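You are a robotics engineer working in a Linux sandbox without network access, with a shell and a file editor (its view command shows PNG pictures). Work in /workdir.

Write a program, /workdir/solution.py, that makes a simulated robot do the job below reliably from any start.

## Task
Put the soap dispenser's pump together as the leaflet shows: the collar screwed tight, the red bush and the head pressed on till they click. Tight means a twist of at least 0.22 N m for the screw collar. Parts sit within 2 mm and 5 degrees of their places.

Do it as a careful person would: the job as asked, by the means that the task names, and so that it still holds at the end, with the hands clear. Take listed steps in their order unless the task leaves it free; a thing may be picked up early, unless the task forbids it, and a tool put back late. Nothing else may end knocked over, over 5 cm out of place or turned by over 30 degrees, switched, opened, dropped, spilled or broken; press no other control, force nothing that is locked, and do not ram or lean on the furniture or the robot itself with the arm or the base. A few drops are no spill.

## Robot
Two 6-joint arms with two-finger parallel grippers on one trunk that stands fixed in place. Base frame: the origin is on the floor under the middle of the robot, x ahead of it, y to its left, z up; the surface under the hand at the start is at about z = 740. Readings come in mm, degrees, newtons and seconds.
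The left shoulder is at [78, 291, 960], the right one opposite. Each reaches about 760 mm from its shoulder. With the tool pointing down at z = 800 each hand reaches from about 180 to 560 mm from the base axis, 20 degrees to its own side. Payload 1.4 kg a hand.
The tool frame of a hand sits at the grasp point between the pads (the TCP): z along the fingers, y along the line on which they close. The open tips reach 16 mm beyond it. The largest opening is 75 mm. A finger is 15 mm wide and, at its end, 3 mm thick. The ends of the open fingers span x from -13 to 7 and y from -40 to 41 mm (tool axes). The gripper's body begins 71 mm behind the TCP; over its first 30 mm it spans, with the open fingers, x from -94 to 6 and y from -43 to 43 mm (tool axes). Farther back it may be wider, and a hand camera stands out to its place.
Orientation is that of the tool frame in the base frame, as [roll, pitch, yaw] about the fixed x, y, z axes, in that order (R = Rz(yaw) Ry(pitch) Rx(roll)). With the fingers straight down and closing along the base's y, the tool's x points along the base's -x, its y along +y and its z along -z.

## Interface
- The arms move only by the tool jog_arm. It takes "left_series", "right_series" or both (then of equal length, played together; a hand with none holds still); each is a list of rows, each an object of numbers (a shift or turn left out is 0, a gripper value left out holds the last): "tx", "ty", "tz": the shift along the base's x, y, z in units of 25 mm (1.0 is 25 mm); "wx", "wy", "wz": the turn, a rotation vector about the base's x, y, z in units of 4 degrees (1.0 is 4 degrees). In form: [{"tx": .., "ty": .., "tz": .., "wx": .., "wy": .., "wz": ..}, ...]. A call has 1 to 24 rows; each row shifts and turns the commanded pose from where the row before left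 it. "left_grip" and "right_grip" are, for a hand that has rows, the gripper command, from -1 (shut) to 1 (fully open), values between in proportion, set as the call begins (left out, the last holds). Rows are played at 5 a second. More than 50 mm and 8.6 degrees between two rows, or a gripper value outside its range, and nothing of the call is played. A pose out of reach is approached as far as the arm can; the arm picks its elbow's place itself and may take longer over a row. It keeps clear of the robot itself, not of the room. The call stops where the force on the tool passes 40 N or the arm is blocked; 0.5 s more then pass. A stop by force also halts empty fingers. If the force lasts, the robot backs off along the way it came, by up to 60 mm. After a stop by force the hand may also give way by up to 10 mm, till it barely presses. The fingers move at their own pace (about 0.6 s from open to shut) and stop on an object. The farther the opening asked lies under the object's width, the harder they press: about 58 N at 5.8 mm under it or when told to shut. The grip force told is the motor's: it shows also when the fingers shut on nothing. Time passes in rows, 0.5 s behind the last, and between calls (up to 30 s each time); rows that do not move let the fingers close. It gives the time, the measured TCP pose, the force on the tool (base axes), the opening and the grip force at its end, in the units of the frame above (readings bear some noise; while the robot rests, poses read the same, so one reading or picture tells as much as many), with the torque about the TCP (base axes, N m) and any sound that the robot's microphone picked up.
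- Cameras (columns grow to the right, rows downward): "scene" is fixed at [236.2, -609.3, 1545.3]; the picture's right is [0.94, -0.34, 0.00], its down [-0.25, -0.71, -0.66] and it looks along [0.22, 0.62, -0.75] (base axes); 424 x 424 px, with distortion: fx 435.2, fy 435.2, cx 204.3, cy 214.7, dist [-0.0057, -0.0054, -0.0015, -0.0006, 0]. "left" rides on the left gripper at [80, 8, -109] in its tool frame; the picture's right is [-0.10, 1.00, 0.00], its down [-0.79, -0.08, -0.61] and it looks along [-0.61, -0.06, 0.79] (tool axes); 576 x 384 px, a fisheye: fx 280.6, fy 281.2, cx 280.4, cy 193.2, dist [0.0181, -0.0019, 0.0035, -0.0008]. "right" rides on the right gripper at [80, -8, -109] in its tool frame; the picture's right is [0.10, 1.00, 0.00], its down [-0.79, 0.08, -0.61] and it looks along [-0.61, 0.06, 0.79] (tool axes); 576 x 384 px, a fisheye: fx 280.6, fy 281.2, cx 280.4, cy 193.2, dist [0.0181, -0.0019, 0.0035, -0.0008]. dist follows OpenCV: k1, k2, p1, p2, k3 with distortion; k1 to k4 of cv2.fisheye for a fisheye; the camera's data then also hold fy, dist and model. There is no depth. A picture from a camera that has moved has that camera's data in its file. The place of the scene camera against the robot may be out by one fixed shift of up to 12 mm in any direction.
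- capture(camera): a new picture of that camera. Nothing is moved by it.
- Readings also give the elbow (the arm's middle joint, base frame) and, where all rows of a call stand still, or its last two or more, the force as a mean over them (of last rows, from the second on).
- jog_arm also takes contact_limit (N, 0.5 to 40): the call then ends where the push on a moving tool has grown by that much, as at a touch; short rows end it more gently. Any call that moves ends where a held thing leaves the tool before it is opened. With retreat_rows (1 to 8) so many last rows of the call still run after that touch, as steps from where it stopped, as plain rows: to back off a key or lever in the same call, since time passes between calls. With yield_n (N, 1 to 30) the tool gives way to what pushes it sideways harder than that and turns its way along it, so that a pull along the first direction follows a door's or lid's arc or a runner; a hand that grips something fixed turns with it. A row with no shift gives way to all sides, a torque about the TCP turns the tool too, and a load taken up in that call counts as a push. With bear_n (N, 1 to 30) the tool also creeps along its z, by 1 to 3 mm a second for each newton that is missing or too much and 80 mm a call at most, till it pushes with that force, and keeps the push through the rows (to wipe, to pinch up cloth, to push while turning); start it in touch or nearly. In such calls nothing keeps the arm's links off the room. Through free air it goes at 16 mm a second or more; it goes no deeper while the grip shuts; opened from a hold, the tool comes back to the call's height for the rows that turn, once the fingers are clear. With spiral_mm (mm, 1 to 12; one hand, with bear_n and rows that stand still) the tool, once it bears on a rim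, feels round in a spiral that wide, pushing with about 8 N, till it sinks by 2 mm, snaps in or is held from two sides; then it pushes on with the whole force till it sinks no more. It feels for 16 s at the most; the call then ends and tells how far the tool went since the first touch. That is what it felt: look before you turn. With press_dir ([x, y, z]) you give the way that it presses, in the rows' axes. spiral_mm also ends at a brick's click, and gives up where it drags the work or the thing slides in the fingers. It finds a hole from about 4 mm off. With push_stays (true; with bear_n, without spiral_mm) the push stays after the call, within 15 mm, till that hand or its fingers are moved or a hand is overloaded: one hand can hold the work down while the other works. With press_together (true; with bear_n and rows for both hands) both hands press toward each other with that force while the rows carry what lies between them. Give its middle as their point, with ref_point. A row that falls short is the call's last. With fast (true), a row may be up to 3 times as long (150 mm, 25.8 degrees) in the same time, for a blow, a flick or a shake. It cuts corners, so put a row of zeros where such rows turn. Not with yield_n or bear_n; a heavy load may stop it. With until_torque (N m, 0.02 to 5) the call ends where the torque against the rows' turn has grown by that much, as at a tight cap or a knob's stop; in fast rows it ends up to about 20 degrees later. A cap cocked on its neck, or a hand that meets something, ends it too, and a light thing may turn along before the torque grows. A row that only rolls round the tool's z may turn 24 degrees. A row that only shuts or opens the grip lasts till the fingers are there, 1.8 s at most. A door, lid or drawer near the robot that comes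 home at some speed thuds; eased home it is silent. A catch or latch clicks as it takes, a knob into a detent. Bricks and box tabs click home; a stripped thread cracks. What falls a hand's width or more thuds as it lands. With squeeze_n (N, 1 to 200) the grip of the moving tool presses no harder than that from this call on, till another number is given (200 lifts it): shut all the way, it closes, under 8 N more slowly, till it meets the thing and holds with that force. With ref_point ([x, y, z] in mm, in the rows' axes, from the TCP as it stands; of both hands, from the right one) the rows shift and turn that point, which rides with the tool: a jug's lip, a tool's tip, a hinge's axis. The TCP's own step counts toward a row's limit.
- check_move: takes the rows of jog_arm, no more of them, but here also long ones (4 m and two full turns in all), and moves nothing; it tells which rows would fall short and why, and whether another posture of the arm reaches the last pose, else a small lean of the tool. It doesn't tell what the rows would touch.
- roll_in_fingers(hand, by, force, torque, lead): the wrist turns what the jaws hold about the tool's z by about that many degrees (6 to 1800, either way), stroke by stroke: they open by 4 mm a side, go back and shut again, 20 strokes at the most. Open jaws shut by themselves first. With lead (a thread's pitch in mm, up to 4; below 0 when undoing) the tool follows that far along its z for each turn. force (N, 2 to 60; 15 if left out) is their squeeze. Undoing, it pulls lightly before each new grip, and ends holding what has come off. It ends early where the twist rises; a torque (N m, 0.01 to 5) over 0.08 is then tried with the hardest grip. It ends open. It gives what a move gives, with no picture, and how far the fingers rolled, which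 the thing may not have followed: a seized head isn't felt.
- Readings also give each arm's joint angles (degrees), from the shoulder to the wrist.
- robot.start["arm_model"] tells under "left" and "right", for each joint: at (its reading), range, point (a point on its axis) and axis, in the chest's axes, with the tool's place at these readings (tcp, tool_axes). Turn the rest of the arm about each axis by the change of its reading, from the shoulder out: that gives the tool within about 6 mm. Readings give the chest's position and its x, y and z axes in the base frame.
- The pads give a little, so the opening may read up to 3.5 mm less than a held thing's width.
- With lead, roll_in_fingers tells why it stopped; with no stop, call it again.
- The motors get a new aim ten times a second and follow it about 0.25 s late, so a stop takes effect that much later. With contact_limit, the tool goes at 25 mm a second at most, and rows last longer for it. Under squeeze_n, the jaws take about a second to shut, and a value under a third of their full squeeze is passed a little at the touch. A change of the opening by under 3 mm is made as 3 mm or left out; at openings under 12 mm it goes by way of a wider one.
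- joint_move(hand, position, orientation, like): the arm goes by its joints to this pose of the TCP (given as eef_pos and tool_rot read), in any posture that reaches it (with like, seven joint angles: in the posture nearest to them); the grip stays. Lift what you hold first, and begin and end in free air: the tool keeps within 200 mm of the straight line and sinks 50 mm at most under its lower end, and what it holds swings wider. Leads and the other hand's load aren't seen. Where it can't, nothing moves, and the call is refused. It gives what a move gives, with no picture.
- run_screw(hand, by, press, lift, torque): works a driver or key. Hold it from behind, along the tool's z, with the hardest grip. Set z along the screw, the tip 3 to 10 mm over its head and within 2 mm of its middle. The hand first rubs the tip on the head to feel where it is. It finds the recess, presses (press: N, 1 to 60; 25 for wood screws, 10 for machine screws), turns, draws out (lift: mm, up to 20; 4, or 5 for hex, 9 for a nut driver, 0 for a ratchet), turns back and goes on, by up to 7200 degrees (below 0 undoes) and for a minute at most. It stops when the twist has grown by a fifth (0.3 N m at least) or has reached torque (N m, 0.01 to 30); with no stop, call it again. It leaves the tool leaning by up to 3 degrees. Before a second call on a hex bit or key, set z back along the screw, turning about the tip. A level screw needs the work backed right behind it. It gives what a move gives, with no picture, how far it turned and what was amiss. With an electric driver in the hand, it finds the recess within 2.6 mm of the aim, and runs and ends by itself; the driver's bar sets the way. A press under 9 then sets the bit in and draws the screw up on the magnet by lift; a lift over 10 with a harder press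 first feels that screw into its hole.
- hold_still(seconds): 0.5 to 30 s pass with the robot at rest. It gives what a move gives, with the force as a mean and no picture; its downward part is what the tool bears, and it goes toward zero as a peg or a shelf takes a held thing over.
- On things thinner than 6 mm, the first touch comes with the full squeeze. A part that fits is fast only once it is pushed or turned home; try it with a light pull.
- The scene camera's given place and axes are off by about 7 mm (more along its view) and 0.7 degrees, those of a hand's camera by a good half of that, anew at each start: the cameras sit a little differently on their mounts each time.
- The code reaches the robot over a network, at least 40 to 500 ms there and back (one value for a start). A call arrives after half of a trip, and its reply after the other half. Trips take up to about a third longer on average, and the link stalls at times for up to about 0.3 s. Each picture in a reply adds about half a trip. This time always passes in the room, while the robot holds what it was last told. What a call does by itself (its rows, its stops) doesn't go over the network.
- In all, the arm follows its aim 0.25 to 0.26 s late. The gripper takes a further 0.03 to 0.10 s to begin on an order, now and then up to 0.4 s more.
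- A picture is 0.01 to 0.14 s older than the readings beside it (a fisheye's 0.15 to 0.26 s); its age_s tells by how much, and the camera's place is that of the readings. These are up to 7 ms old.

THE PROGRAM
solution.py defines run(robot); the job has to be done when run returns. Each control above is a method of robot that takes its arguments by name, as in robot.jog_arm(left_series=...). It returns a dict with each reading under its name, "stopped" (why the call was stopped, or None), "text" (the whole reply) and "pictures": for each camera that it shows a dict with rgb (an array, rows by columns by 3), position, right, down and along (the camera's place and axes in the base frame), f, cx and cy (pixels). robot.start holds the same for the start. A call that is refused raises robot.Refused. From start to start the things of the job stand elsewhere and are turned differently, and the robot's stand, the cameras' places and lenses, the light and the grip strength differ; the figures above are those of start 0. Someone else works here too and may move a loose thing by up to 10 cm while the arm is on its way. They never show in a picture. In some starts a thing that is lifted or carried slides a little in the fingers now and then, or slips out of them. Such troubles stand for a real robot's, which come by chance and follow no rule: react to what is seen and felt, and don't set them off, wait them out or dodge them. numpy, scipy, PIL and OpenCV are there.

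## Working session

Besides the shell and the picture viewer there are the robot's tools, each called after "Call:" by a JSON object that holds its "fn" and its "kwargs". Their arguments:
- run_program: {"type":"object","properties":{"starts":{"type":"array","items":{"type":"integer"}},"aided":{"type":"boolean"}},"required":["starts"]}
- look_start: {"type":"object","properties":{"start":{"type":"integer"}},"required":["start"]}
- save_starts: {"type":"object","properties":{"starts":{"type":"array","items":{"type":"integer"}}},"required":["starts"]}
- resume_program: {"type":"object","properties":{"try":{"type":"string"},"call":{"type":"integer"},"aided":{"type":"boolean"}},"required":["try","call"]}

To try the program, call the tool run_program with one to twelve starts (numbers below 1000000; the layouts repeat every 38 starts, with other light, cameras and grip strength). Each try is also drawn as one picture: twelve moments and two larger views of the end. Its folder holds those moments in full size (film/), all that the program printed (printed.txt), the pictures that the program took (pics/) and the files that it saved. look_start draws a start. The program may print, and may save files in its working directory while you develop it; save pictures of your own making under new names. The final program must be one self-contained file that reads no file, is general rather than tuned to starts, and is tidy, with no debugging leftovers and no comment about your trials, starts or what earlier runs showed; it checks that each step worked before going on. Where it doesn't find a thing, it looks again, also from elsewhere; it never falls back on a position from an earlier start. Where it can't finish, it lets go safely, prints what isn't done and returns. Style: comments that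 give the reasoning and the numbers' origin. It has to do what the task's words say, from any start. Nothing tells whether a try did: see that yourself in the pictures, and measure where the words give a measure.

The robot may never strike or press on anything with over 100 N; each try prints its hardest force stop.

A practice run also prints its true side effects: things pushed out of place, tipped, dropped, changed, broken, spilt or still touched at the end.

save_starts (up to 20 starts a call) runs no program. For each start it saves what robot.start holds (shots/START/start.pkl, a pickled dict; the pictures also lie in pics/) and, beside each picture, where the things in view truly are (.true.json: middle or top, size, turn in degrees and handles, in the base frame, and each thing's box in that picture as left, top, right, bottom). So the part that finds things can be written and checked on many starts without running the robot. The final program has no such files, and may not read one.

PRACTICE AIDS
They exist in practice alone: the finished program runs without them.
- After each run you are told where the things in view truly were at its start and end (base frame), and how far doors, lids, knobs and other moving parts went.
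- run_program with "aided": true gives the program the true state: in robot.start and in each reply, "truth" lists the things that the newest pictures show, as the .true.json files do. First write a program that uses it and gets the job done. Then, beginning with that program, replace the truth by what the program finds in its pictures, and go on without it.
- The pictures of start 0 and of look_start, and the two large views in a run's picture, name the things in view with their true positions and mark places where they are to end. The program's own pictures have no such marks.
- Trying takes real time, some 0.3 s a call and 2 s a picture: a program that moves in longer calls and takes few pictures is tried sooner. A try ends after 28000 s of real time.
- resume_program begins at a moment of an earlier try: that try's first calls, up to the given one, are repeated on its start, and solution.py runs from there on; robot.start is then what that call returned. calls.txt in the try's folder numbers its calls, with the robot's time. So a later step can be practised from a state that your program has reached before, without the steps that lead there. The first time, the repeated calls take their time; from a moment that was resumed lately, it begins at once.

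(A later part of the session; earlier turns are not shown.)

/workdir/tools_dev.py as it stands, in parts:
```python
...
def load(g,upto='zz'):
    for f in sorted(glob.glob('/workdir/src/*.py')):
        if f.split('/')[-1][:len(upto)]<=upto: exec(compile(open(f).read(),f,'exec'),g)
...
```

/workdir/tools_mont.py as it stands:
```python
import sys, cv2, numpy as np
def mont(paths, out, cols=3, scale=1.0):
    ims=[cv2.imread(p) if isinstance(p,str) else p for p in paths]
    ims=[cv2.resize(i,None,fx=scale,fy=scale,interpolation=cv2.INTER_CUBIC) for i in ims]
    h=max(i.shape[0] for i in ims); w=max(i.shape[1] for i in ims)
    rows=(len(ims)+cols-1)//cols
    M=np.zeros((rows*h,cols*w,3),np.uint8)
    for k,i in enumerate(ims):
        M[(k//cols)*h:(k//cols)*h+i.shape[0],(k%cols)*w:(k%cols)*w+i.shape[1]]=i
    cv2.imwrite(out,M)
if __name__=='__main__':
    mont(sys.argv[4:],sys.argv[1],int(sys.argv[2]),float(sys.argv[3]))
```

```bash
cd /workdir && cat src/j_hands.py src/c_parts.py
```

```text
# ======================================================================================
# Taking a thing up, passing it from hand to hand, and setting it down.
# ======================================================================================

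# How a thing is held to be put in: the height on it that the fingertips come down to, its width
# there, and the squeeze in N.  The rubber ring would go oval, so it is taken by its wall.
HOLDS = {'bottle': (127, 32, 40), 'ring': (6.3, 7, 12), 'barrel': (65, 31.5, 12),
         'tube': (64.5, 16, 12), 'ball': (2, 12, 8), 'spring': (22, 17, 12),
         'piston': (52, 9, 20), 'bush': (7.5, 21, 30), 'collar': (8, 41, 20), 'head': (13, 32, 30)}
WALL = 12.5         # from the ring's axis to the middle of the fingers
ACROSS = (3, 33)    # height and width for taking the ring from outside, which only serves to shift it
# What lies on its side or upside down is first taken from its foot, so that the top stays free for
# the other hand: the heights that the fingertips may come up to, and the width there.
SPARES = {'bottle': [(75, 60)], 'ring': [(8.4, 7)], 'barrel': [(45, 21.6), (20, 21.6)], 'tube': [(45, 6)],
          'spring': [(17, 17)], 'piston': [(36, 9)], 'bush': [(10, 21), (5, 16)], 'collar': [(10, 41)],
          'head': [(10, 16)], 'ball': []}
HOVER = 35.0
STEEPEST = 56       # the most that the fingers may lean from a part's axis while it is put in

Grip = collections.namedtuple('Grip', 'cost arm T width opening')


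def hand_on(floor, heading, pitch, aside=0):
    """The tool's pose, in a part's frame, with the lowest corner of the fingertips at `floor`.
    The corner is set off from the part's axis so that the axis crosses the pads."""
    R = hand_turn(heading, pitch)
    corner, sign = ((7, 0, 15.1), -1) if pitch >= 0 else ((-6, 0, 15.1), 1)
    off = sign * np.interp(abs(pitch), (0, 45, 90), (6, 0, -4))
    return pose(turn(heading * EZ) @ (off, aside, floor) - R @ corner, R)


def by_wall(name, width):
    return name == 'ring' and width < 10


def grips_on(name, floor, width, pitches, heading):
    """Tool poses all round a part, and a cost for how far each one's pitch is from the handiest."""
    options = np.array([(heading + h, pitch, aside) for h in range(0, 360, 15) for pitch in pitches
                        for aside in ((WALL, -WALL) if by_wall(name, width) else (0,))])
    return np.array([hand_on(floor, *option) for option in options]), np.abs(np.abs(options[:, 1] - 5) - 10) / 15


def backed(T, distance):
    """Tool poses drawn back along the fingers."""
    return T @ pose(-distance * EZ)


def hand_balls(side, opening, T):
    balls = arm_balls(side, opening)[6]
    return np.einsum('nij,mj->nmi', T[:, :3, :3], balls[:, :3]) + T[:, None, :3, 3], balls[:, 3]


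def openings_for(name, grips, width):
    """Openings to come in with, widest first, each with the grips in which the fingers then pass the
    part's own flanges and spout, and close on nothing else."""
    def passes(opening, back):
        return ball_clearance(*hand_balls('left', opening, backed(grips, back)), [(SHAPES[name], np.eye(4))]) > 0.2

    closes = by_wall(name, width) or passes(width + 3, 0)
    return [(width + play, closes & np.all([passes(width + play, back) for back in (0, 6, 14)], 0)) for play in (14, 8, 4.5)]


def strain(q):
    """A cost that grows as the wrist leaves its middle and the joints near their ends."""
    margin = np.minimum(q - RANGES[:, 0], RANGES[:, 1] - q).min(-1)
    return np.nan_to_num(np.abs(q[..., 4]) / 20 + np.abs(q[..., 5]) / 60 + np.maximum(12 - margin, 0) / 3, nan=np.inf)


def rise_for(name):
    """How far a thing must rise to come free: the tube's stem is 60 mm deep in its holder."""
    return 72 if name == 'tube' else HOVER


def delivery(arm, name, grips):
    """The strain of holding a part over the bottle in each of the grips, turned as suits the arm best.
    The bottle's top is so high that a hand with its fingers straight down may not get there."""
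    if name == 'bottle':
        return np.zeros(len(grips))
    tools = np.array([pose(arm.belief.at('bottle')[:3, 3], turn(h * EZ)) for h in range(0, 360, 15)])[:, None] @ grips
    return np.max([strain(arm.motors_for(shifted(tools, up * EZ))) for up in (SEATS[name].free, SEATS[name].above + 5)], 0).min(0)


def rate_grips(arms, name, grips, costs, width, deliver=False):
    """Those of the grips with which a hand can get at a thing and lift it, best first."""
    T, rated = arms[0].belief.at(name), []
    openings = openings_for(name, grips, width)
    for arm in arms:
        stages = [backed(T @ grips, back) for back in (0, 6, 18, HOVER)] + [shifted(T @ grips, up * EZ) for up in (15, rise_for(name))]
        q = np.array([arm.motors_for(stage) for stage in stages])
        cost = costs + strain(q).max(0) + norm(T[:2, 3] - SHOULDERS[arm.side][:2]) / 200
        cost += 0.5 * delivery(arm, name, grips) if deliver else 0
        for k, (opening, passes) in enumerate(openings):
            some = np.flatnonzero(passes & np.isfinite(cost))
            room = np.array([clearance(arm, stage[some], opening, [name], mind_other=False) for stage in q])
            tight = np.maximum(6 - room[1:].min(0), 0) + 2 * np.maximum(1.5 - room[0], 0)
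            rated += [Grip(cost[i] + 1.5 * k + more, arm, grips[i], width, opening)
                      for i, more, least in zip(some, tight, room.min(0)) if least > 0.3]
    return sorted(rated, key=lambda grip: grip.cost)


def choose_grip(arms, name):
    """A grip in which the thing can be put in; or else one from which the other hand can take it;
    or else any in which it can be brought to a better place."""
    belief, (floor, width, _) = arms[0].belief, HOLDS[name]
    uphill = np.degrees(np.arctan2(*belief.at(name)[2, 1::-1]))
    direct = rate_grips(arms, name, *grips_on(name, floor, width, range(-35, STEEPEST, 10), uphill), width, True)
    if direct and direct[0].cost < 15:
        return direct[0]
    spares = []
    for top, span in SPARES[name]:
        grips, costs = grips_on(name, -top, span, range(-90, 91, 10), -uphill)
        spares += rate_grips(arms, name, pose(R=turn(180 * EX)) @ grips, 0 * costs, span)
    rated, tried = [(grip.cost, grip) for grip in direct[:1]], []
    for grip in sorted(spares, key=lambda grip: grip.cost):
        if len(tried) < 25 and len(rated) < 8 and all(angle(grip.T[:3, 2], T[:3, 2]) > 8 or arm is not grip.arm for arm, T in tried):
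            tried.append((grip.arm, grip.T))
            rated += [(grip.cost + 5 + taken.cost, grip) for taken, _ in meetings(grip.arm, name, grip.T, grip.width)[:1]]
    if not rated:
        floor, width = ACROSS if name == 'ring' else (floor, width)
        others = rate_grips(arms, name, *grips_on(name, floor, width, range(-90, 91, 10), uphill), width)
        rated = [(grip.cost, grip) for grip in others + spares]
    if not rated:
        raise Trouble('no hand can get at the ' + name)
    return min(rated, key=lambda pair: pair[0])[1]


def clasp(arm, name, width):
    """The shut fingers leave a thing as it was, but for bringing its axis to their middle.  The
    ring's wall is pinched where it is soft, and the ring tips by up to 13 degrees."""
    belief, held = arm.belief, inverse(arm.tool) @ arm.belief.at(name)
    height = carry(inverse(held), 11 * EZ)[2]
    A = adjoint(inverse(held) @ pose(carry(held, height * EZ)))
    noise = spread(1, 2, 1.5, 8, 4, 5) if by_wall(name, width) else spread(0.3, 4, 0.3, 5, 1.5, 5)
    belief.attach(name, arm.side, A @ noise @ A.T)
    arm.load, arm.width = name, width
    if not by_wall(name, width):
        middle = belief.own(name) @ pose(height * EZ)
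        across = middle.T[1, :3]
        H = np.array([np.r_[across, 0, 0, 0] / 0.15, np.r_[0, 0, 0, np.cross(EZ, across)] / 1.0])
        belief.learn(middle, H.T @ H, -H.T @ (middle.T[1, 3] / 0.15, np.degrees(across[2]) / 1.0))


def grasp(name, grip):
    """Comes in along the fingers, looking on the way, and shuts them on the thing."""
    arm, belief = grip.arm, grip.arm.belief
    log('grasp', name, arm.side, 'cost %.1f' % grip.cost, 'opening', grip.opening, 'pitch %.0f' % angle(-grip.T[:3, 2], EZ))
    arm.fingers(grip.opening)
    travel(arm, arm.motors_for(backed(belief.at(name) @ grip.T, HOVER)))
    planned = belief.at(name)
    for back in (14, 0):
        found = look(arm, [name] + landmarks(belief, name))[name]
        if not found or norm(gap(planned, belief.at(name))[:3]) > 12:
            raise Trouble('the %s is not where it was' % name)
        arm.line(backed(belief.at(name) @ grip.T, back))
    look(arm, [name])
    ok = arm.settle(belief.at(name) @ grip.T, 13 * EZ, across=1.0, along=0.7, tilt=2.5, axis=belief.at(name)[:3, 2])
    log('   at grip', ok, gap(arm.tool, belief.at(name) @ grip.T))
    arm.fingers(0, HOLDS[name][2])
    log('   shut', arm.opening, arm.reply[arm.side + '_grasp_force'])
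    # The pads give, so the opening reads up to 3.5 mm less than the width; the ring gives far more.
    if not (-20 if (name, grip.width) == ('ring', ACROSS[1]) else -4) < arm.opening - grip.width < 2.5:
        arm.fingers(grip.opening)
        raise Trouble('the fingers did not close on the ' + name)
    clasp(arm, name, grip.width)


def sees_load(arm):
    return look(arm, [arm.load])[arm.load]


def take_hold(arms, name):
    """Shuts a hand on a thing.  Returns its arm."""
    grip = choose_grip(arms, name)
    arm = grip.arm
    make_way(arm, arm.motors_for(np.array([backed(arm.belief.at(name) @ grip.T, back) for back in (0, HOVER)])))
    grasp(name, grip)
    return arm


def pick(arms, name):
    arm = take_hold(arms, name)
    arm.line(shifted(arm.tool, rise_for(name) * EZ))
    return arm


def fingertips(arm):
    """The height on the load that the fingers come down to."""
    corners = [(x, y * (arm.opening / 2 + 1), 15.1) for x in (7, -6) for y in (1, -1)]
    return carry(inverse(arm.belief.values[arm.load]), corners)[:, 2].min()


def held_well(arm):
    """Whether the load can be put in as it is held."""
    floor, width, _ = HOLDS[arm.load]
    lean = angle(-arm.belief.values[arm.load][:3, 2], EZ)
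    log('   in hand', arm.load, 'lean %.0f tips %.1f opening %.1f' % (lean, fingertips(arm), arm.opening), arm.belief.values[arm.load][:3, 3])
    fits = arm.load == 'ball' or lean < STEEPEST + 6 and fingertips(arm) > floor - 5 and arm.opening < width + 3
    return fits and np.isfinite(delivery(arm, arm.load, inverse(arm.belief.values[arm.load])[None])[0])


def meetings(giver, name, given, width):
    """Ways for the other hand to take a part that the giver holds with its tool at `given` in the
    part's frame: a list of (the taker's Grip, the giver's posture), empty if there is none."""
    taker, (floor, taken_width, _) = giver.other, HOLDS[name]
    grips, costs = grips_on(name, floor, taken_width, (0, 15, 30), np.degrees(np.arctan2(*given[1::-1, 1])))
    costs += 0.5 * delivery(taker, name, grips)

    def hand_gaps(own, other):
        centres, radii = hand_balls(taker.side, own[0], backed(grips, own[1]))
        theirs, sizes = hand_balls(giver.side, other[0], backed(given[None], other[1]))
        return ((cdist(centres.reshape(-1, 3), theirs[0]) - sizes).min(1).reshape(len(grips), -1) - radii).min(1)

    # How the two hands clear each other depends on the grips alone: as the taker comes in and
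    # shuts, and as the giver opens and leaves.
    shut = np.min([hand_gaps((taken_width, 0), other) for other in ((width, 0), (width + 7, 0), (width + 7, 15))], 0)
    options = []
    for k, (opening, passes) in enumerate(openings_for(name, grips, taken_width)):
        gaps = np.min([shut] + [hand_gaps((opening, back), (width, 0)) for back in (0, 12, HOVER)], 0)
        options += [Grip(costs[i] + k + 2 * max(5 - gaps[i], 0), taker, grips[i], taken_width, opening)
                    for i in np.flatnonzero(passes & (gaps > 1) & np.isfinite(costs))]
    options = sorted(options, key=lambda grip: grip.cost)[:16]
    if not options:
        return []

    # Where they meet is drawn by lot from the space in front of the robot, low places preferred.
    lot = np.random.default_rng(0)
    parts = np.tile(np.eye(4), (12000, 1, 1))
    parts[:, :3, :3] = Rotation.random(len(parts), lot).as_matrix()
    parts[:, :3, 3] = lot.uniform((300, -130, 850), (520, 130, 1020), (len(parts), 3))
    q = np.array([giver.motors_for(backed(parts @ given, back)) for back in (0, HOVER)])
    own = strain(q).max(0) + (parts[:, 2, 3] - 850) / 100
    some = np.argsort(own)[:min(800, np.isfinite(own).sum())]
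    theirs = np.array([[taker.motors_for(backed(parts[some] @ grip.T, back)) for grip in options] for back in (0, HOVER)])
    cost = own[some] + strain(theirs).max(0) + [[grip.cost] for grip in options]
    for k, i in zip(*np.unravel_index(np.argsort(cost, None)[:min(300, np.isfinite(cost).sum())], cost.shape)):
        grip, postures = options[k], q[:, some[i]]
        room = min(clearance(arm, stages, OPEN, [name], mind_other=False).min() for arm, stages in ((giver, postures), (taker, theirs[:, k, i])))
        if room > 20 and apart(taker, theirs[:, k, i], grip.opening, postures[:1], width).min() > 1:
            return [(grip._replace(cost=cost[k, i]), postures[0])]
    return []


def hand_over(giver):
    """Passes the load to the other hand, which takes it the right way round.  Returns whether
    there was a way to."""
    name, taker = giver.load, giver.other
    ways = meetings(giver, name, inverse(giver.belief.values[name]), giver.width)
    if not ways:
        return False
    grip, posture = ways[0]
    make_way(giver, posture[None])
    travel(giver, posture, 25)
    sees_load(giver)
    grasp(name, grip)
    giver.load, giver.sag = None, np.zeros(6)
    giver.fingers(giver.width + 7)
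    giver.line(backed(giver.tool, HOVER))
    travel(giver, HOME[giver.side])
    return True


def upright_at(arm, R, point):
    """The tool's pose nearest to the rotation R that holds the load upright with its foot at a point."""
    held = arm.belief.values[arm.load]
    R = swing(R @ held[:3, 2], EZ) @ R
    return pose(point - R @ held[:3, 3], R)


def choose_heading(arm, point, rise, skip=()):
    """The hand's best rotation for holding its load upright at a point and `rise` above it."""
    first = upright_at(arm, arm.tool[:3, :3], point)[:3, :3]
    tools = np.array([upright_at(arm, turn(h * EZ) @ first, point) for h in range(0, 360, 6)])
    q = np.array([arm.motors_for(shifted(tools, up * EZ)) for up in (0, rise)])
    room = np.min([clearance(arm, stage, skip=skip, mind_other=False) for stage in q], 0)
    cost = np.where(room > 3, strain(q).max(0) + np.maximum(12 - room, 0) / 3, np.inf)
    if not np.isfinite(cost.min()):
        raise Trouble('the %s arm cannot bring the %s there' % (arm.side, arm.load))
    return tools[cost.argmin(), :3, :3]


def release(arm, frame, noise, rise=HOVER):
    arm.belief.attach(arm.load, frame, noise)
    play, arm.load = 7 if by_wall(arm.load, arm.width) else 9, None
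    arm.fingers(arm.width + play)
    arm.sag = np.zeros(6)
    arm.line(shifted(arm.tool, rise * EZ))


def landing(arm, R, spot):
    """The tool's pose with the rotation R in which the load touches the table at a spot."""
    name = arm.load
    T = pose(R=R) @ arm.belief.values[name]
    return pose(np.r_[spot - carry(T, middle_of(name))[:2], TABLE - carry(T, lowest(name, T))[2]], R)


def choose_landing(arm, spot):
    """The hand's rotation for setting its load down: so that it stands, or else lies flat.  The
    ring and the collar are so squat that they drop back onto their feet from 45 degrees."""
    name, held = arm.load, arm.belief.values[arm.load]
    pitches = np.arange(-36, 61, 3)
    tilts = angle(np.array([hand_turn(0, pitch) @ held[:3, 2] for pitch in pitches]), EZ)
    falls = np.minimum(tilts * (0.25 if name in ('ring', 'collar') else 1), 13 + np.abs(tilts - 90))
    for k in np.argsort(falls * (name != 'ball') + np.abs(pitches - 15) / 20):
        R = hand_turn(0, pitches[k])
        first = landing(arm, swing(R @ held[:3, 2], EZ) @ R if tilts[k] < 8 else R, spot)
        tools = np.array([pose(np.r_[spot, 0], turn(h * EZ)) @ shifted(first, -np.r_[spot, 0]) for h in range(0, 360, 10)])
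        q = np.array([arm.motors_for(shifted(tools, up * EZ)) for up in (0, HOVER)])
        room = np.min([clearance(arm, stage, arm.width + 9, mind_other=False) for stage in q], 0)
        cost = np.where(room > 0.5, strain(q).max(0) + np.maximum(8 - room, 0) / 3, np.inf)
        if np.isfinite(cost.min()):
            return tools[cost.argmin(), :3, :3]
    raise Trouble('the %s arm cannot set the %s down' % (arm.side, name))


def set_down(arm, spot):
    """Puts the load on the table and lets go."""
    belief, name = arm.belief, arm.load
    R = choose_landing(arm, spot)
    above = arm.motors_for(shifted(landing(arm, R, spot), HOVER * EZ))
    make_way(arm, above[None])
    travel(arm, above, 25)
    look(arm, [name] + landmarks(belief))
    if angle(R @ belief.values[name][:3, 2], EZ) < 15:
        R = upright_at(arm, R, 0 * EZ)[:3, :3]
    goal = landing(arm, R, spot)
    arm.line(shifted(goal, 6 * EZ))
    arm.settle(shifted(goal, 4 * EZ), belief.values[name][:3, 3], across=5, along=2, tilt=1.2)
    arm.line(shifted(goal, -4 * EZ), 3, free=False)
    log('   down', belief.at(name)[:3, 3], 'tilt %.0f' % angle(belief.at(name)[:3, 2], EZ), arm.force)
    release(arm, 'room', spread(3, 3, 2, 2, 2, 2))


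# ======================================================================================
# The things of the job.
# ======================================================================================
DIM = dict(
    ring=dict(R=16.4, H=9.9, zf=5.9, rs=12.9, c=0.8, zc=2., ri=11.3),
    barrel=dict(R=16, H=80.2, r=10.8, ri=8.75, z1=68.7, z2=71.8, c=2.1, zc=4.),
    tube=dict(R=8.1, H=70, z=60, r=3, ri=6.5),
    ball=dict(R=6),
    spring=dict(R=8.0, H=36),
    piston=dict(R=8.25, H=66.8, z=12.1, r=4.7, c=.3, ct=1.0),
    bush=dict(R=10.6, H=15, z=5.8, rs=8.2, ri=5.1, c=.9, zc=2., rb=6.3, zi=9.),
    collar=dict(R=20.6, H=22.5, ri=11.7, t=2.1),
    head=dict(R=15.9, H=24.5, z=15.3, zc=11.7, r=8, L=41.2, w0=6.6, w1=3.55, a0=17.8, a1=17.4, b0=22.8, b1=22.6),
    bottle=dict(R=30, H=142, z1=105.7, z2=124.2, r=16.5, ri=13.25, l1=34.2, l2=89.2, c=2.),
    long=dict(L=160, W=44.2, rs=7, rp=11.8, hp=20, rr=16.3, hr=19.6, rg=5.3, hg=25.6),
    short=dict(L=128, W=44.2, rb=13.7, ra=5, ha=18, rg=4.4, hg=31.4, rh=11.3, hh=20),
)
def make(name, **over):
    p = type('P', (), {**DIM[name], **over})
    if name == 'ring':
        return [Round('orange', [(p.ri, 0), (p.rs - p.c, 0), (p.rs, p.zc), (p.rs, p.zf), (p.R, p.zf), (p.R, p.H), (p.ri, p.H)])]
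    if name == 'barrel':
        return [Round('white', [(4, 0), (p.r - p.c, 0), (p.r, p.zc), (p.r, p.z1), (p.R, p.z1), (p.R, p.z2), (p.r, p.z2), (p.r, p.H), (p.ri, p.H), (p.ri, 6), (4, 2)])]
    if name == 'tube':
        return [Round('yellow', [(0, 0), (p.r, 0), (p.r, p.z), (p.R, p.z), (p.R, p.H), (p.ri, p.H), (2, p.H - 6), (0, p.H - 6)])]
    if name == 'ball':
        return [Round('blue', [(p.R * np.sin(a), p.R * (1 - np.cos(a))) for a in np.linspace(0, np.pi, 19)])]
    if name == 'spring':
        return [Round('steel', [(0, 0), (p.R, 0), (p.R, p.H), (0, p.H)])]
    if name == 'piston':
        return [Round('grey', [(0, 0), (p.R - p.c, 0), (p.R, p.c), (p.R, p.z - p.c), (p.R - p.c, p.z), (p.r, p.z), (p.r, p.H - p.ct), (p.r - p.ct, p.H), (0, p.H)])]
    if name == 'bush':
        return [Round('crimson', [(p.rb, 0), (p.rs - p.c, 0), (p.rs, p.zc), (p.rs, p.z), (p.R, p.z), (p.R, p.H), (p.ri, p.H), (p.ri, p.zi)])]
    if name == 'collar':
        return [Round('teal', [(17.5, 0), (p.R, 0), (p.R, p.H), (p.ri, p.H), (p.ri, p.H - p.t), (17.5, p.H - p.t)])]
    if name == 'head':
        return [Round('teal', [(5, 0), (p.r, 0), (p.r, p.zc), (p.R, p.z), (p.R, p.H), (0, p.H), (0, 12), (5, 12)]),
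                Block('teal', [(y, s * w, z) for s in (1, -1) for w, y, z in ((p.w0, 13, p.a0), (p.w0, 13, p.b0), (p.w1, p.L, p.a1), (p.w1, p.L, p.b1))])]
    if name == 'bottle':
        return [Round('green', [(0, 0), (p.R - p.c, 0), (p.R, p.c), (p.R, p.l1), (0, p.l1)]),
                Round('teal', [(0, p.l1), (p.R + .1, p.l1), (p.R + .1, p.l2), (0, p.l2)]),
                Round('green', [(0, p.l2), (p.R, p.l2), (p.R, p.z1), (p.r, p.z2), (p.r, p.H), (p.ri, p.H), (p.ri, 100), (0, 100)])]
    if name == 'long':
        return [box('wood', (-p.L, p.L), (-p.W, p.W), (0, 12), 2), cup('wood', p.rs, 4, 12, 74, (128, 0, 0)), cup('wood', p.rp, p.rp - 2.5, 12, p.hp, (64, 0, 0)),
                cup('wood', p.rr, p.rr - 2.5, 12, p.hr), cup('wood', p.rg, 0, 12, p.hg, (-64, 0, 0))]
    if name == 'short':
        return [box('wood', (-p.L, p.L), (-p.W, p.W), (0, 12), 2), cup('wood', p.rb, p.rb - 2.5, 12, 62, (-96, 0, 0)), cup('wood', p.ra, p.ra - 2, 12, p.ha, (-32, 0, 0)),
                cup('wood', p.rg, 0, 12, p.hg, (32, 0, 0)), cup('wood', p.rh, p.rh - 2.5, 12, p.hh, (96, 0, 0))]
SHAPES = {name: make(name) for name in DIM}
SHAPES['leaflet'] = [Block('white', [(x, y, z) for y in (-210, 210) for x, z in ((0, 0), (193, 0), (133, 265))], 4)]


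def gripper(opening):
    """The fingers (a tip and a root each) and, last, the body behind them, in the tool's frame.
    A section gives z, the edge towards the camera and the far edge (x), inner and outer face (y)."""
    sections = [(15.1, 6.9, -5.9, -0.1, 2.6), (-12.9, 7.9, -29.6, 0.7, 6.8), (-58, 9.5, -67.8, 2.1, 23.7)]
    rings = [[(near, inner, z), (near, outer, z), (far, inner, z), (far, inner + 2, z)]
             for z, near, far, inner, outer in sections]
    fingers = [Block('black', (np.array(a + b) + [0, opening / 2, 0]) * [1, side, 1])
               for a, b in zip(rings, rings[1:]) for side in (1, -1)]
    reach = max(45, opening / 2 + 26)
    return fingers + [box('black', (-94, 11), (-reach, reach), (-130, -53), 20)]
```

```bash
cd /workdir && cat lg.sh sm.sh ovm.py | head -60; ls runs/046_start11 | head -30; grep -n "ball" runs/046_start11/printed.txt | head -30
```

```text
#!/bin/bash
# lg.sh run start frompattern
sed -n "/$3/,\$p" /workdir/runs/$1*_start$2/log.txt | grep -v "share 0.00\|fit long\|fit short" | sed 's/\[ */[/; s/  */ /g' | awk '/look #/{printf "\n%s%s", $2, substr($3,1,1); next} /^ fit/{printf " %s %s %s s%s;", $2,$3,$5,$7; next} {printf "\n%s", $0}' | grep -v "^ *File\|^ *[~^]" | cut -c1-${4:-200}; echo
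#!/bin/bash
# sm.sh run : one-screen summary
for d in /workdir/runs/$1*; do echo "== ${d##*/} $(cat $d/printed.txt | head -c 150 | tr '\n' ' ') $(grep '^time' $d/log.txt | awk '{printf "real %.0f calls %d",$2,$4}')"
grep -E "^TROUBLE|SEATED.*False|  lost|SHORT|thud|left the tool|  attempt|Error|would meet" $d/log.txt | sed "s/^ *! [0-9]* jog_arm//; s/[(']//g; s/,)//; s/TROUBLE/T/; s/  */ /g; s/.*would meet/GUARD/" | cut -c1-90 | awk '{if(!($0 in c))o[n++]=$0; c[$0]++} END{for(i=0;i<n&&i<'${2:-10}';i++)printf "   %dx %s\n",c[o[i]],o[i]}'; done
import sys,glob
from tools_mont import mont
d=sorted(glob.glob('/workdir/runs/%s*/ov'%sys.argv[1]))[-1]; a,b=int(sys.argv[2]),int(sys.argv[3])
fs=[f for f in sorted(glob.glob(d+'/*.jpg')) if a<=int(f[-7:-4])<=b]
mont(fs,'/workdir/tmp/m.png',int(sys.argv[4]) if len(sys.argv)>4 else 4,float(sys.argv[5]) if len(sys.argv)>5 else .8)
calls.txt
ck_ball.pkl
ck_barrel.pkl
ck_bottle.pkl
ck_ring.pkl
ck_spring.pkl
ck_tube.pkl
film
film.png
forces.txt
log.txt
ov
pics
printed.txt
solution.py
```

```bash
cd /workdir && cat dev_hooks.py dev_run.py
```

```text
# ---------------------------------------------------------------- development hooks
import os, pickle, time, sys
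np.set_printoptions(suppress=True, linewidth=200, precision=2)
LOG = open('log.txt', 'w', buffering=1)
def log(*a): print(*a, file=LOG)
NAMES={'soap dispenser':'bottle','seal ring':'ring','pump barrel':'barrel','dip tube':'tube','valve ball':'ball','pump spring':'spring','pump piston':'piston','guide bush':'bush','screw collar':'collar','pump head':'head','leaflet':'leaflet'}
def tname(t): return NAMES.get(t['name']) or {320:'long',256:'short'}.get(int(t['size'][0]),t['name'])
HALF=dict(bottle=71,ring=5,barrel=40,tube=35,ball=6,spring=18,piston=33.5,bush=7.5,collar=11.4,head=13,long=37,short=31,leaflet=133)
def tpose(t):
    n=tname(t); T=pose([*t['centre'][:2],t['foot_top_z'][0]],turn(t['yaw']*EZ))
    if n=='head': T=T@pose([0,13,0],turn(-90*EZ))
    if n=='leaflet': T=T@pose([0,-96,0],turn(90*EZ))
    return T
class Spy:
    def __init__(s,robot): s.robot=robot; s.start=robot.start; s.Refused=robot.Refused; s.calls=0; s.truth={}; s.pics=0; s.t0=time.time(); s.take(robot.start)
    def take(s,r):
        for t in r.get('truth') or []: s.truth[tname(t)]=t
    def __getattr__(s,n):
        def call(**k):
            if s.calls>BUDGET[0]: raise SystemError('call budget')
            r=getattr(s.robot,n)(**k); s.calls+=1; s.take(r)
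            if n=='capture': s.pics+=1; s.last_pic=r['pictures'][k['camera']]
            odd=' / '.join(l for l in r['text'].split('\n') if l and not l.startswith(('left_','right_','chest','t:','truth','left joints','right joints')))
            if n!='capture' and (r.get('stopped') or odd): log('   !',s.calls,n,r.get('stopped'),'|',odd[:400])
            return r
        return call
BUDGET=[2500]; SPY=[None]; SHOTS=[]
def picture(view,marks,tag,crop=25,size=420):
    im=(255*np.clip(view.rgb[:,:,::-1]/200,0,1)**.75).astype(np.uint8); lo=np.zeros(2,int)
    marks=[m for m in marks if len(m[0])]
    if crop is not None and marks:
        U=np.vstack([m[0] for m in marks if m[2]] or [m[0] for m in marks]); lo=np.maximum(U.min(0)-crop,0).astype(int); hi=(U.max(0)+crop).astype(int); im=im[lo[1]:hi[1],lo[0]:hi[0]]
    z=size/max(im.shape[:2]); im=cv2.resize(im,None,fx=z,fy=z,interpolation=cv2.INTER_CUBIC)
    for U,c,_ in marks:
        for u in (U-lo+.5)*z-.5: cv2.circle(im,(int(round(u[0])),int(round(u[1]))),0,c,-1)
    im=np.ascontiguousarray(im[::-1,::-1]); cv2.putText(im,tag,(2,12),cv2.FONT_HERSHEY_SIMPLEX,.42,(0,255,255),1,cv2.LINE_AA)
    os.makedirs('ov',exist_ok=True); cv2.imwrite('ov/%03d.jpg'%SPY[0].pics,im,[cv2.IMWRITE_JPEG_QUALITY,92])
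_fit_thing=fit_thing; _look=look; MARKS=[]
def fit_thing(arm,view,name,noise=0.0):
    seen,f=_fit_thing(arm,view,name,noise); ok=f.count>0
    log('      fit',name+'*'*(np.ndim(noise)>0),f.count,'share %.2f surprise %.1f'%(f.share,f.surprise),gap(seen.T,f.T))
    if ok and MARKS is not None:
        u=f.outline.project(f.T)[0]; main=name not in('long','short','leaflet','bottle')
        MARKS.extend([(u[f.found>.5],(0,255,0),main),(u[f.found<=.5],(0,0,255),main)])
    return seen,f
def look(arm,names,view=None,steady=()):
    view=view or arm.photo(); MARKS.clear(); b=arm.belief
    log('   look #%d'%SPY[0].pics,arm.side,'call',SPY[0].calls)
    r=_look(arm,names,view,steady); picture(view,MARKS,'%d %s %s'%(SPY[0].pics,arm.side,','.join(names)))
    pickle.dump(dict(grey=arm.grey,side=arm.side,names=names,camera=b.camera(arm.side).T,things={n:b.at(n) for n in SHAPES if n in b.values},tools={a.side:(a.tool,a.opening) for a in (arm,arm.other)},truth=dict(SPY[0].truth)),open('ov/%03d.pkl'%SPY[0].pics,'wb'))
    return r
def compare(b,names):
    for n in names:
        t=SPY[0].truth.get(n)
        if t and n in b.values:
            T=b.at(n); log('      %-7s belief'%n,carry(T,[13*(n=='head'),0,HALF[n]]),'tilt %.1f'%angle(T[:3,2],EZ),'sd',np.sqrt(np.diag(b.doubt(b.where(n))))[:3],'truth',t['centre'],t['tilt'],t['foot_top_z'])

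_play=Arm.play; FL=open('forces.txt','w',buffering=1)
def play(self,aims,opening=None,**o):
    r=_play(self,aims,opening,**o)
    if not r: print(self.side,*np.r_[self.aim,self.q,self.sag,self.force,self.reply[self.side+'_moment']].round(3),file=FL)
    return r
Arm.play=play

import traceback, base64, zlib
def checkpoint(arms,tag):
    b=arms[0].belief
    pickle.dump(dict(b=b.__dict__,tag=tag,calls=SPY[0].calls,pics=SPY[0].pics,truth=SPY[0].truth,
        arms=[{k:v for k,v in a.__dict__.items() if k not in('robot','belief','other','reply')} for a in arms]),open('ck_%s.pkl'%tag,'wb'))
    log('CHECKPOINT',tag,'call',SPY[0].calls,'real %.0f cpu %.0f'%(time.time()-SPY[0].t0,time.process_time()))
def restore(arms):
    robot=SPY[0]; b=arms[0].belief
    d=min([pickle.loads(zlib.decompress(base64.b64decode(c))) for c in CK],key=lambda d:sum(np.abs(d['b']['motors'][s]-b.motors[s]).sum() for s in SIDES))
    robot.calls,robot.pics=d['calls'],d['pics']; robot.truth={**d['truth'],**robot.truth}; b.__dict__.update(d['b'])
    for a,s in zip(arms,d['arms']): a.__dict__.update(s)
    WAIT[0]=d['tag']
WAIT=[None]; STOP=[None]
_get_bearings,_persist,_run,_locate,_seated=get_bearings,persist,run,locate,seated
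def get_bearings(arms):
    if CK: restore(arms)
    else: _get_bearings(arms); compare(arms[0].belief,list(SHAPES))
    return True
def persist(arms,step,*details):
    tag=details[0] if details else {screw:'screw',place_bottle:'bottle',get_bearings:None}[step]
    if tag:
        if WAIT[0] not in (None,tag): return
        WAIT[0]=None; checkpoint(arms,tag)
        if tag==STOP[0]: raise SystemError('stop at '+tag)
    _persist(arms,step,*details)
def locate(arms,name):
    _locate(arms,name); compare(arms[0].belief,[name])
def seated(arms,name):
    r=_seated(arms,name); log('SEATED',name,r); compare(arms[0].belief,[name,'bottle']); return r
def run(robot):
    SPY[0]=Spy(robot)
    try: _run(SPY[0])
    except Exception: log(traceback.format_exc()); print('FAILED',traceback.format_exc()[-160:])
    log('time',time.time()-SPY[0].t0,'calls',SPY[0].calls,'cpu',time.process_time())
```

```bash
cd /workdir && ./lg.sh 046 11 "CHECKPOINT ball" 260 | head -70; echo ======; ./lg.sh 046 21 "CHECKPOINT ball" 260 | sed -n 12,60p
```

```text
CHECKPOINT ball call 187 real 459 cpu 103
#74l
#75l
 try ball [636.78 214.52 739.91] 0.40 0.0 -> 0.0 0.88 0.55
 locate ball 2 0.88
#75l ball 37 1.00 s0.5;
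 ball belief [637.75 214.17 745.83] tilt 0.0 sd [1.27 1.02 0.47] truth [641.0, 210.0, 746.0] 0 [740.0, 752.0]
grasp ball left cost 4.6 opening 26 pitch 35
#76l ball 29 0.83 s0.8;
#77l ball 32 0.91 s2.0;
#78l ball 36 0.97 s0.7;
 at grip True [-0.57 0.32 -0.13 -0.04 0.41 -0.14]
 shut 10.7 10.6
#79l ball 25 0.88 s0.8;
 in hand ball lean 36 tips 1.4 opening 10.7 [6.3 -0.07 17.28]
#80r bottle 98 0.94 s0.3;
#81r
#82l ball 25 0.92 s0.5;
 in hand ball lean 36 tips 1.4 opening 10.7 [6.31 -0.11 17.33]
#83r barrel 140 0.99 s1.4;
#84l ball 25 0.96 s0.3; barrel 189 0.92 s1.6;
#85r barrel 137 0.99 s1.0;
#86l ball 25 0.96 s0.4; barrel 206 0.93 s1.1;
 lined up True [0.71 -0.84 4.47] tilt 0.1
 dipped [-0.18 0.07 -1.67] [-1.7 2.3 -1.3]
 in [-0.18 0.07 -1.17] [-1.7 2.3 -1.3]
#87r
#88r bottle 97 1.02 s0.7;
#89l bottle 232 0.91 s1.0;
 seated ball [False, False] [ -0.49 0.1 157.3 ] tilt 0.0
#90r barrel 236 0.38 s0.6; barrel* 223 0.39 s2.9;
TROUBLE ('ball',) the bottle is not where it was
CHECKPOINT bottle call 229 real 520 cpu 112
#91r
#92r
 try bottle [371.83 92.54 769.85] 0.23 87.0 -> 93.0 0.98 0.36
 locate bottle 2 0.98
 ! 236 jog_arm None | heard: thud, thud
#93l
#94l
 try bottle [370.49 99.27 769.85] 0.26 87.0 -> 90.0 0.90 0.51
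 try bottle [371. 102.49 769.85] 0.24 87.0 -> 89.0 0.90 0.51
 try bottle [372.56 95.65 769.85] 0.30 87.0 -> 90.0 0.91 0.52
 locate bottle 2 0.91
#94l bottle 399 0.90 s0.4;
 bottle belief [372.73 165.27 770.25] tilt 89.8 sd [0.5 1.22 1.34] truth [376.0, 161.0, 770.0] 90 [728.0, 812.0]
station [350. 0.] 6.5 [np.float64(3.1707529541148363), np.float64(3.6009772957138635)]
grasp bottle left cost 7.3 opening 46 pitch 45
#95l bottle 316 0.87 s1.1;
#96l bottle 301 0.82 s0.5;
#97l bottle 304 0.83 s0.8;
 at grip True [0.02 -0.83 -0.02 0.27 0.19 0.16]
 shut 32.3 39.6
#98l bottle 302 0.90 s0.6;
 in hand bottle lean 45 tips 127.0 opening 32.3 [97.84 0.22 103.85]
#99l bottle 304 0.97 s0.8;
 down [353.69 -3.52 741.79] tilt 1 [-0.9 1.6 2.9]
#100r
#101r
 try bottle [352.74 -2.76 740. ] 0.36 0.0 -> 0.0 0.92 0.40
 locate bottle 2 0.92
#101r bottle 404 0.78 s1.5;
 bottle belief [352.45 -1.37 811.09] tilt 0.0 sd [1.01 0.89 0.48] truth [355.0, -6.0, 811.0] 0 [740.0, 882.0]
station [352.45 -1.37] -46.41407805946557 [np.float64(3.1725456214294363), np.float64(3.684414216184617)]
#102l bottle 187 0.93 s1.0;
#103r bottle 401 0.76 s1.5;
#104l bottle 154 0.94 s0.8;
#105l
 seated ball [False, None] [ -0.42 0.05 157.3 ] tilt 0.0
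======
#78l ball 34 1.00 s0.7;
 at grip True [-0.59 -0.12 -0.58 -0.04 0.92 0.69]
 shut 10.5 20.0
#79l ball 27 0.96 s1.0;
 in hand ball lean 36 tips 1.3 opening 10.5 [6.52 0.03 17.04]
#80r bottle 100 0.95 s0.8;
#81r
#82l ball 27 1.00 s0.6;
 in hand ball lean 36 tips 1.3 opening 10.5 [6.37 0. 17.13]
#83r barrel 136 0.94 s4.1; barrel* 135 0.93 s2.2;
#84l ball 27 1.00 s0.6; barrel 203 0.89 s1.6;
#85r barrel 137 0.95 s1.8;
#86l ball 27 1.00 s0.6; barrel 210 0.90 s3.6;
 lined up True [0.62 -0.67 4.66] tilt 0.1
 dipped [0.26 -0.22 -1.21] [-4.1 2.5 -0.3]
 in [0.26 -0.22 -0.71] [-4.1 2.5 -0.3]
#87r
#88r bottle 99 1.04 s1.7;
#89l bottle 218 0.93 s1.1;
 seated ball [False, False] [ -0.08 -0.05 157.3 ] tilt 0.1
#90r barrel 230 0.26 s2.6; barrel* 221 0.37 s4.5; bottle* 298 0.05 s4.6;
TROUBLE ('ball',) the bottle is not where it was
CHECKPOINT bottle call 236 real 533 cpu 112
 ! 239 jog_arm None | heard: thud
#91l
#92l
 try bottle [358.27 91.33 769.85] 0.04 87.0 -> 87.0 0.00 0.00
 locate bottle 2 0.00
#93l
Traceback (most recent call last):
<run_path>.BottleMoved: the bottle is not where it was

During handling of the above exception, another exception occurred:

Traceback (most recent call last):
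```

```bash
cd /workdir && ls runs/046_start11/pics | sed -n 85,96p; python3 - <<'E'
from tools_mont import mont
import glob
fs=[]
for s in (11,21):
    p=sorted(glob.glob('runs/046_start%d/pics/*.png'%s))
    p=[x for x in p if not x.split('/')[-1].startswith('000')]
    fs+=p[87:91]
print(fs)
mont(fs,'tmp/m.png',4,.8)
E
```

```text
113_left.json
113_left.png
115_left.json
115_left.png
117_left.json
117_left.png
123_left.json
123_left.png
126_right.json
126_right.png
129_right.json
129_right.png
['runs/046_start11/pics/252_right.png', 'runs/046_start11/pics/253_left.png', 'runs/046_start11/pics/256_right.png', 'runs/046_start11/pics/261_right.png', 'runs/046_start21/pics/261_right.png', 'runs/046_start21/pics/262_left.png', 'runs/046_start21/pics/266_right.png', 'runs/046_start21/pics/272_left.png']
```

View /workdir/tmp/m.png

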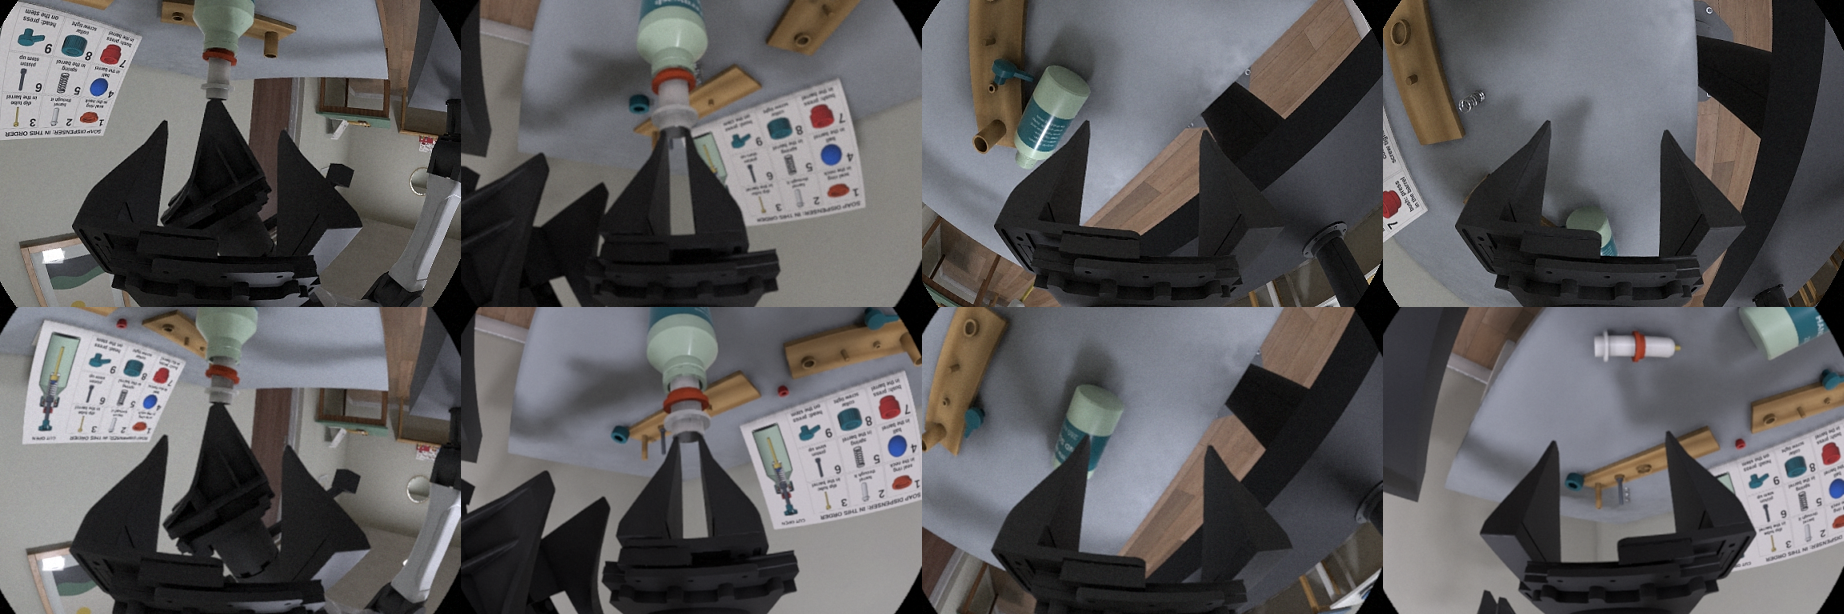

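```bash
cd /workdir && sed -n 249,254p runs/046_start11/calls.txt | cut -c1-250; python3 - <<'E'
import pickle
for s in (11,21,0,6,1,22):
    import glob
    for f in sorted(glob.glob('runs/046_start%d/ov/*.pkl'%s)):
        d=pickle.load(open(f,'rb'))
        if d['names']==['bottle','ball']: print(s,f[-7:],{k:v[1] for k,v in d['tools'].items()})
E
./lg.sh 046 8 "CHECKPOINT screw" 300 | head -40; echo; ./lg.sh 046 1 "CHECKPOINT screw" 400 | head -50
```

```text
249 402.6 s jog_arm
250 404.1 s jog_arm
251 404.2 s capture
252 410.4 s jog_arm
253 412.2 s jog_arm
254 412.3 s capture
11 088.pkl {'right': 75.0, 'left': 12.4}
11 089.pkl {'left': 12.4, 'right': 75.0}
11 102.pkl {'left': 41.4, 'right': 75.0}
11 103.pkl {'right': 75.0, 'left': 41.4}
21 088.pkl {'right': 74.9, 'left': 12.9}
21 089.pkl {'left': 12.9, 'right': 74.9}
0 089.pkl {'right': 75.0, 'left': 20.9}
0 090.pkl {'left': 20.9, 'right': 75.0}
6 100.pkl {'right': 75.0, 'left': 20.7}
6 101.pkl {'left': 20.7, 'right': 75.0}
1 089.pkl {'right': 74.5, 'left': 20.7}
1 090.pkl {'left': 20.7, 'right': 74.5}
22 089.pkl {'right': 75.0, 'left': 21.0}
22 090.pkl {'left': 21.0, 'right': 75.0}

CHECKPOINT screw call 417 real 797 cpu 156
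screw 3.069142886153475 right [149.34 -60.66] 15
#161r collar 181 0.94 s2.2; bottle 266 0.94 s0.5;
#162l bottle 379 0.57 s3.3; bottle* 394 0.40 s2.3;
#163l bottle 359 0.76 s2.1;
 holding 59.6
SHORT right [39.65 21.63 95.38 64.57 -13.02 -111.06] [ 38.58 21.46 93.37 56.42 -10.42 -110.57] [-38.72 37.05 135.51 -67.19 44.39 8.88]
TROUBLE () the right arm fell short of its aim
screw 3.0700423518585196 right [149.35 -60.65] 15
#164r collar 182 0.01 s2.7; collar* 163 0.02 s5.1;
TROUBLE () the bottle is not where it was
CHECKPOINT bottle call 442 real 852 cpu 161
#165r
#166r
 try bottle [358.68 20.65 769.85] 0.39 87.0 -> 91.0 0.92 0.47
 locate bottle 2 0.92
#167l
#168l
 try bottle [360.62 21.48 769.85] 0.29 87.0 -> 89.0 0.83 0.40
 locate bottle 2 0.83
#168l bottle 281 0.65 s1.5; bottle* 281 0.72 s1.9;
 bottle belief [427.91 41.85 771.83] tilt 88.4 sd [0.5 1.23 0.95] truth [439.0, 36.0, 770.0] 90 [728.0, 812.0]
station [340. 0.] 20.181392745377735 [np.float64(3.581467367320186), np.float64(3.6055999882702237)]
grasp bottle left cost 2.9 opening 74 pitch 90
#169l bottle 470 0.38 s2.5; bottle* 469 0.38 s2.1;
TROUBLE () the bottle is not where it was
#170l
#171l
 try bottle [359.31 23.41 769.85] 0.29 87.0 -> 89.0 0.62 0.26
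 try bottle [479.21 53.52 769.85] 0.23 87.0 -> 87.0 0.00 0.00
 locate bottle 2 0.62
#172l
#173l
 try bottle [360.51 22.43 769.85] 0.29 87.0 -> 89.0 0.86 0.41
 locate bottle 2 0.86
#173l bottle 278 0.70 s1.1; bottle* 285 0.59 s1.3;
 bottle belief [427.91 41.27 771.39] tilt 88.8 sd [0.5 1.2 0.93] truth [439.0, 36.0, 770.0] 90 [728.0, 812.0]
station [340. 0.] 20.054969296702126 [np.float64(3.581258882162673), np.float64(3.60547218161417)]
grasp bottle left cost 2.9 opening 74 pitch 90


CHECKPOINT screw call 451 real 877 cpu 164
screw 2.9767927368038416 left [23.39 -141.61] 35
#171l collar 178 0.92 s1.2; bottle 61 0.97 s0.7;
#172r bottle 345 0.94 s1.2;
#173r bottle 327 0.86 s1.2;
 holding 59.1
#174l collar 193 0.69 s2.5; collar* 193 0.68 s1.1; bottle 167 0.91 s1.0;
 ! 467 jog_arm None | the left forearm leant on something, up to 8 N
 ! 468 jog_arm None | the left forearm leant on something, up to 5 N
 stroke False (0.05, 0.05)
SHORT left [-53.56 29.65 87.36 55.77 -32.67 -73.28] [-53.5 28.13 89.66 52.2 -32.29 -68.3 ] [ 20.41 59.08 89.59 52.45 -69.47 65.43]
TROUBLE () the left arm fell short of its aim
 ! 477 jog_arm None | left hand out of reach, approached as far as the arm can: row 2 (row 2: the arm would meet the other arm; short by 5.0 mm and 0.0 degrees)
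 attempt back_off a pose was out of reach
screw 2.987622014351 left [23.38 -141.62] 35
#175l collar 174 0.92 s1.3; bottle 46 1.02 s1.1;
#176r bottle 344 0.97 s0.9;
#177r bottle 327 0.83 s1.0;
 holding 58.8
#178l collar 192 0.66 s2.7; collar* 192 0.68 s1.7; bottle 164 0.85 s1.2;
 ! 499 jog_arm stopped in row 24 (left hand): the torque grew by the amount asked; the commanded pose is now the measured one | stopped in row 24 (left hand): the torque grew by the amount asked; the commanded pose is now the measured one
 stroke True (-0.01, 0.03)
 tighten 0.5 (0.08, 0.02) 0.8357539983301336
 tighten 0.7 (0.1, -0.0) 2.237266427877806
 tighten 0.8 (0.09, 0.01) 3.5905622664260974
 tighten 0.9 (0.11, 0.03) 5.588736037574044
 tighten 1.0 (0.05, 0.04) 7.9897761940804415
 tighten 1.0 (0.12, -0.0) 10.304642734022352
 tighten 1.0 (0.11, -0.01) 12.500960789360228
 tighten 1.0 (0.11, -0.0) 14.304419797127984
 tighten 1.0 (0.11, -0.01) 16.644169974927003
 tighten 1.0 (0.12, 0.03) 18.700613783953862
 tighten 1.0 (0.08, -0.01) 20.799315386151584
 tighten 1.0 (0.1, -0.04) 22.893407886375805
#179l collar 194 0.19 s3.0; collar* 206 0.63 s5.1; bottle 212 0.74 s7.1; bottle* 210 0.75 s5.1;
 stroke False (0.07, 0.04)
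#180l collar 196 0.68 s2.5; collar* 195 0.68 s1.0; bottle 159 0.84 s4.2; bottle* 155 0.92 s1.5;
 ! 530 jog_arm stopped in row 17 (left hand): the torque grew by the amount asked; the commanded pose is now the measured one | stopped in row 17 (left hand): the torque grew by the amount asked; the commanded pose is now the measured one
 stroke True (-0.05, -0.09)
 tighten 0.5 (0.08, 0.03) 1.1129981223805103
 tighten 0.7 (0.11, 0.06) 2.850371101454215
 tighten 0.8 (0.13, 0.05) 4.803804229191368
 tighten 0.9 (0.11, -0.01) 7.407333700612902
 tighten 1.0 (0.14, 0.01) 10.325393367596515
 tighten 1.0 (0.11, 0.01) 12.879517143653953
 tighten 1.0 (0.12, -0.03) 15.318709490113978
 tighten 1.0 (0.1, 0.01) 17.80026397249989
 tighten 1.0 (0.13, 0.02) 20.023982225729576
 stroke False (0.03, 0.03)
```

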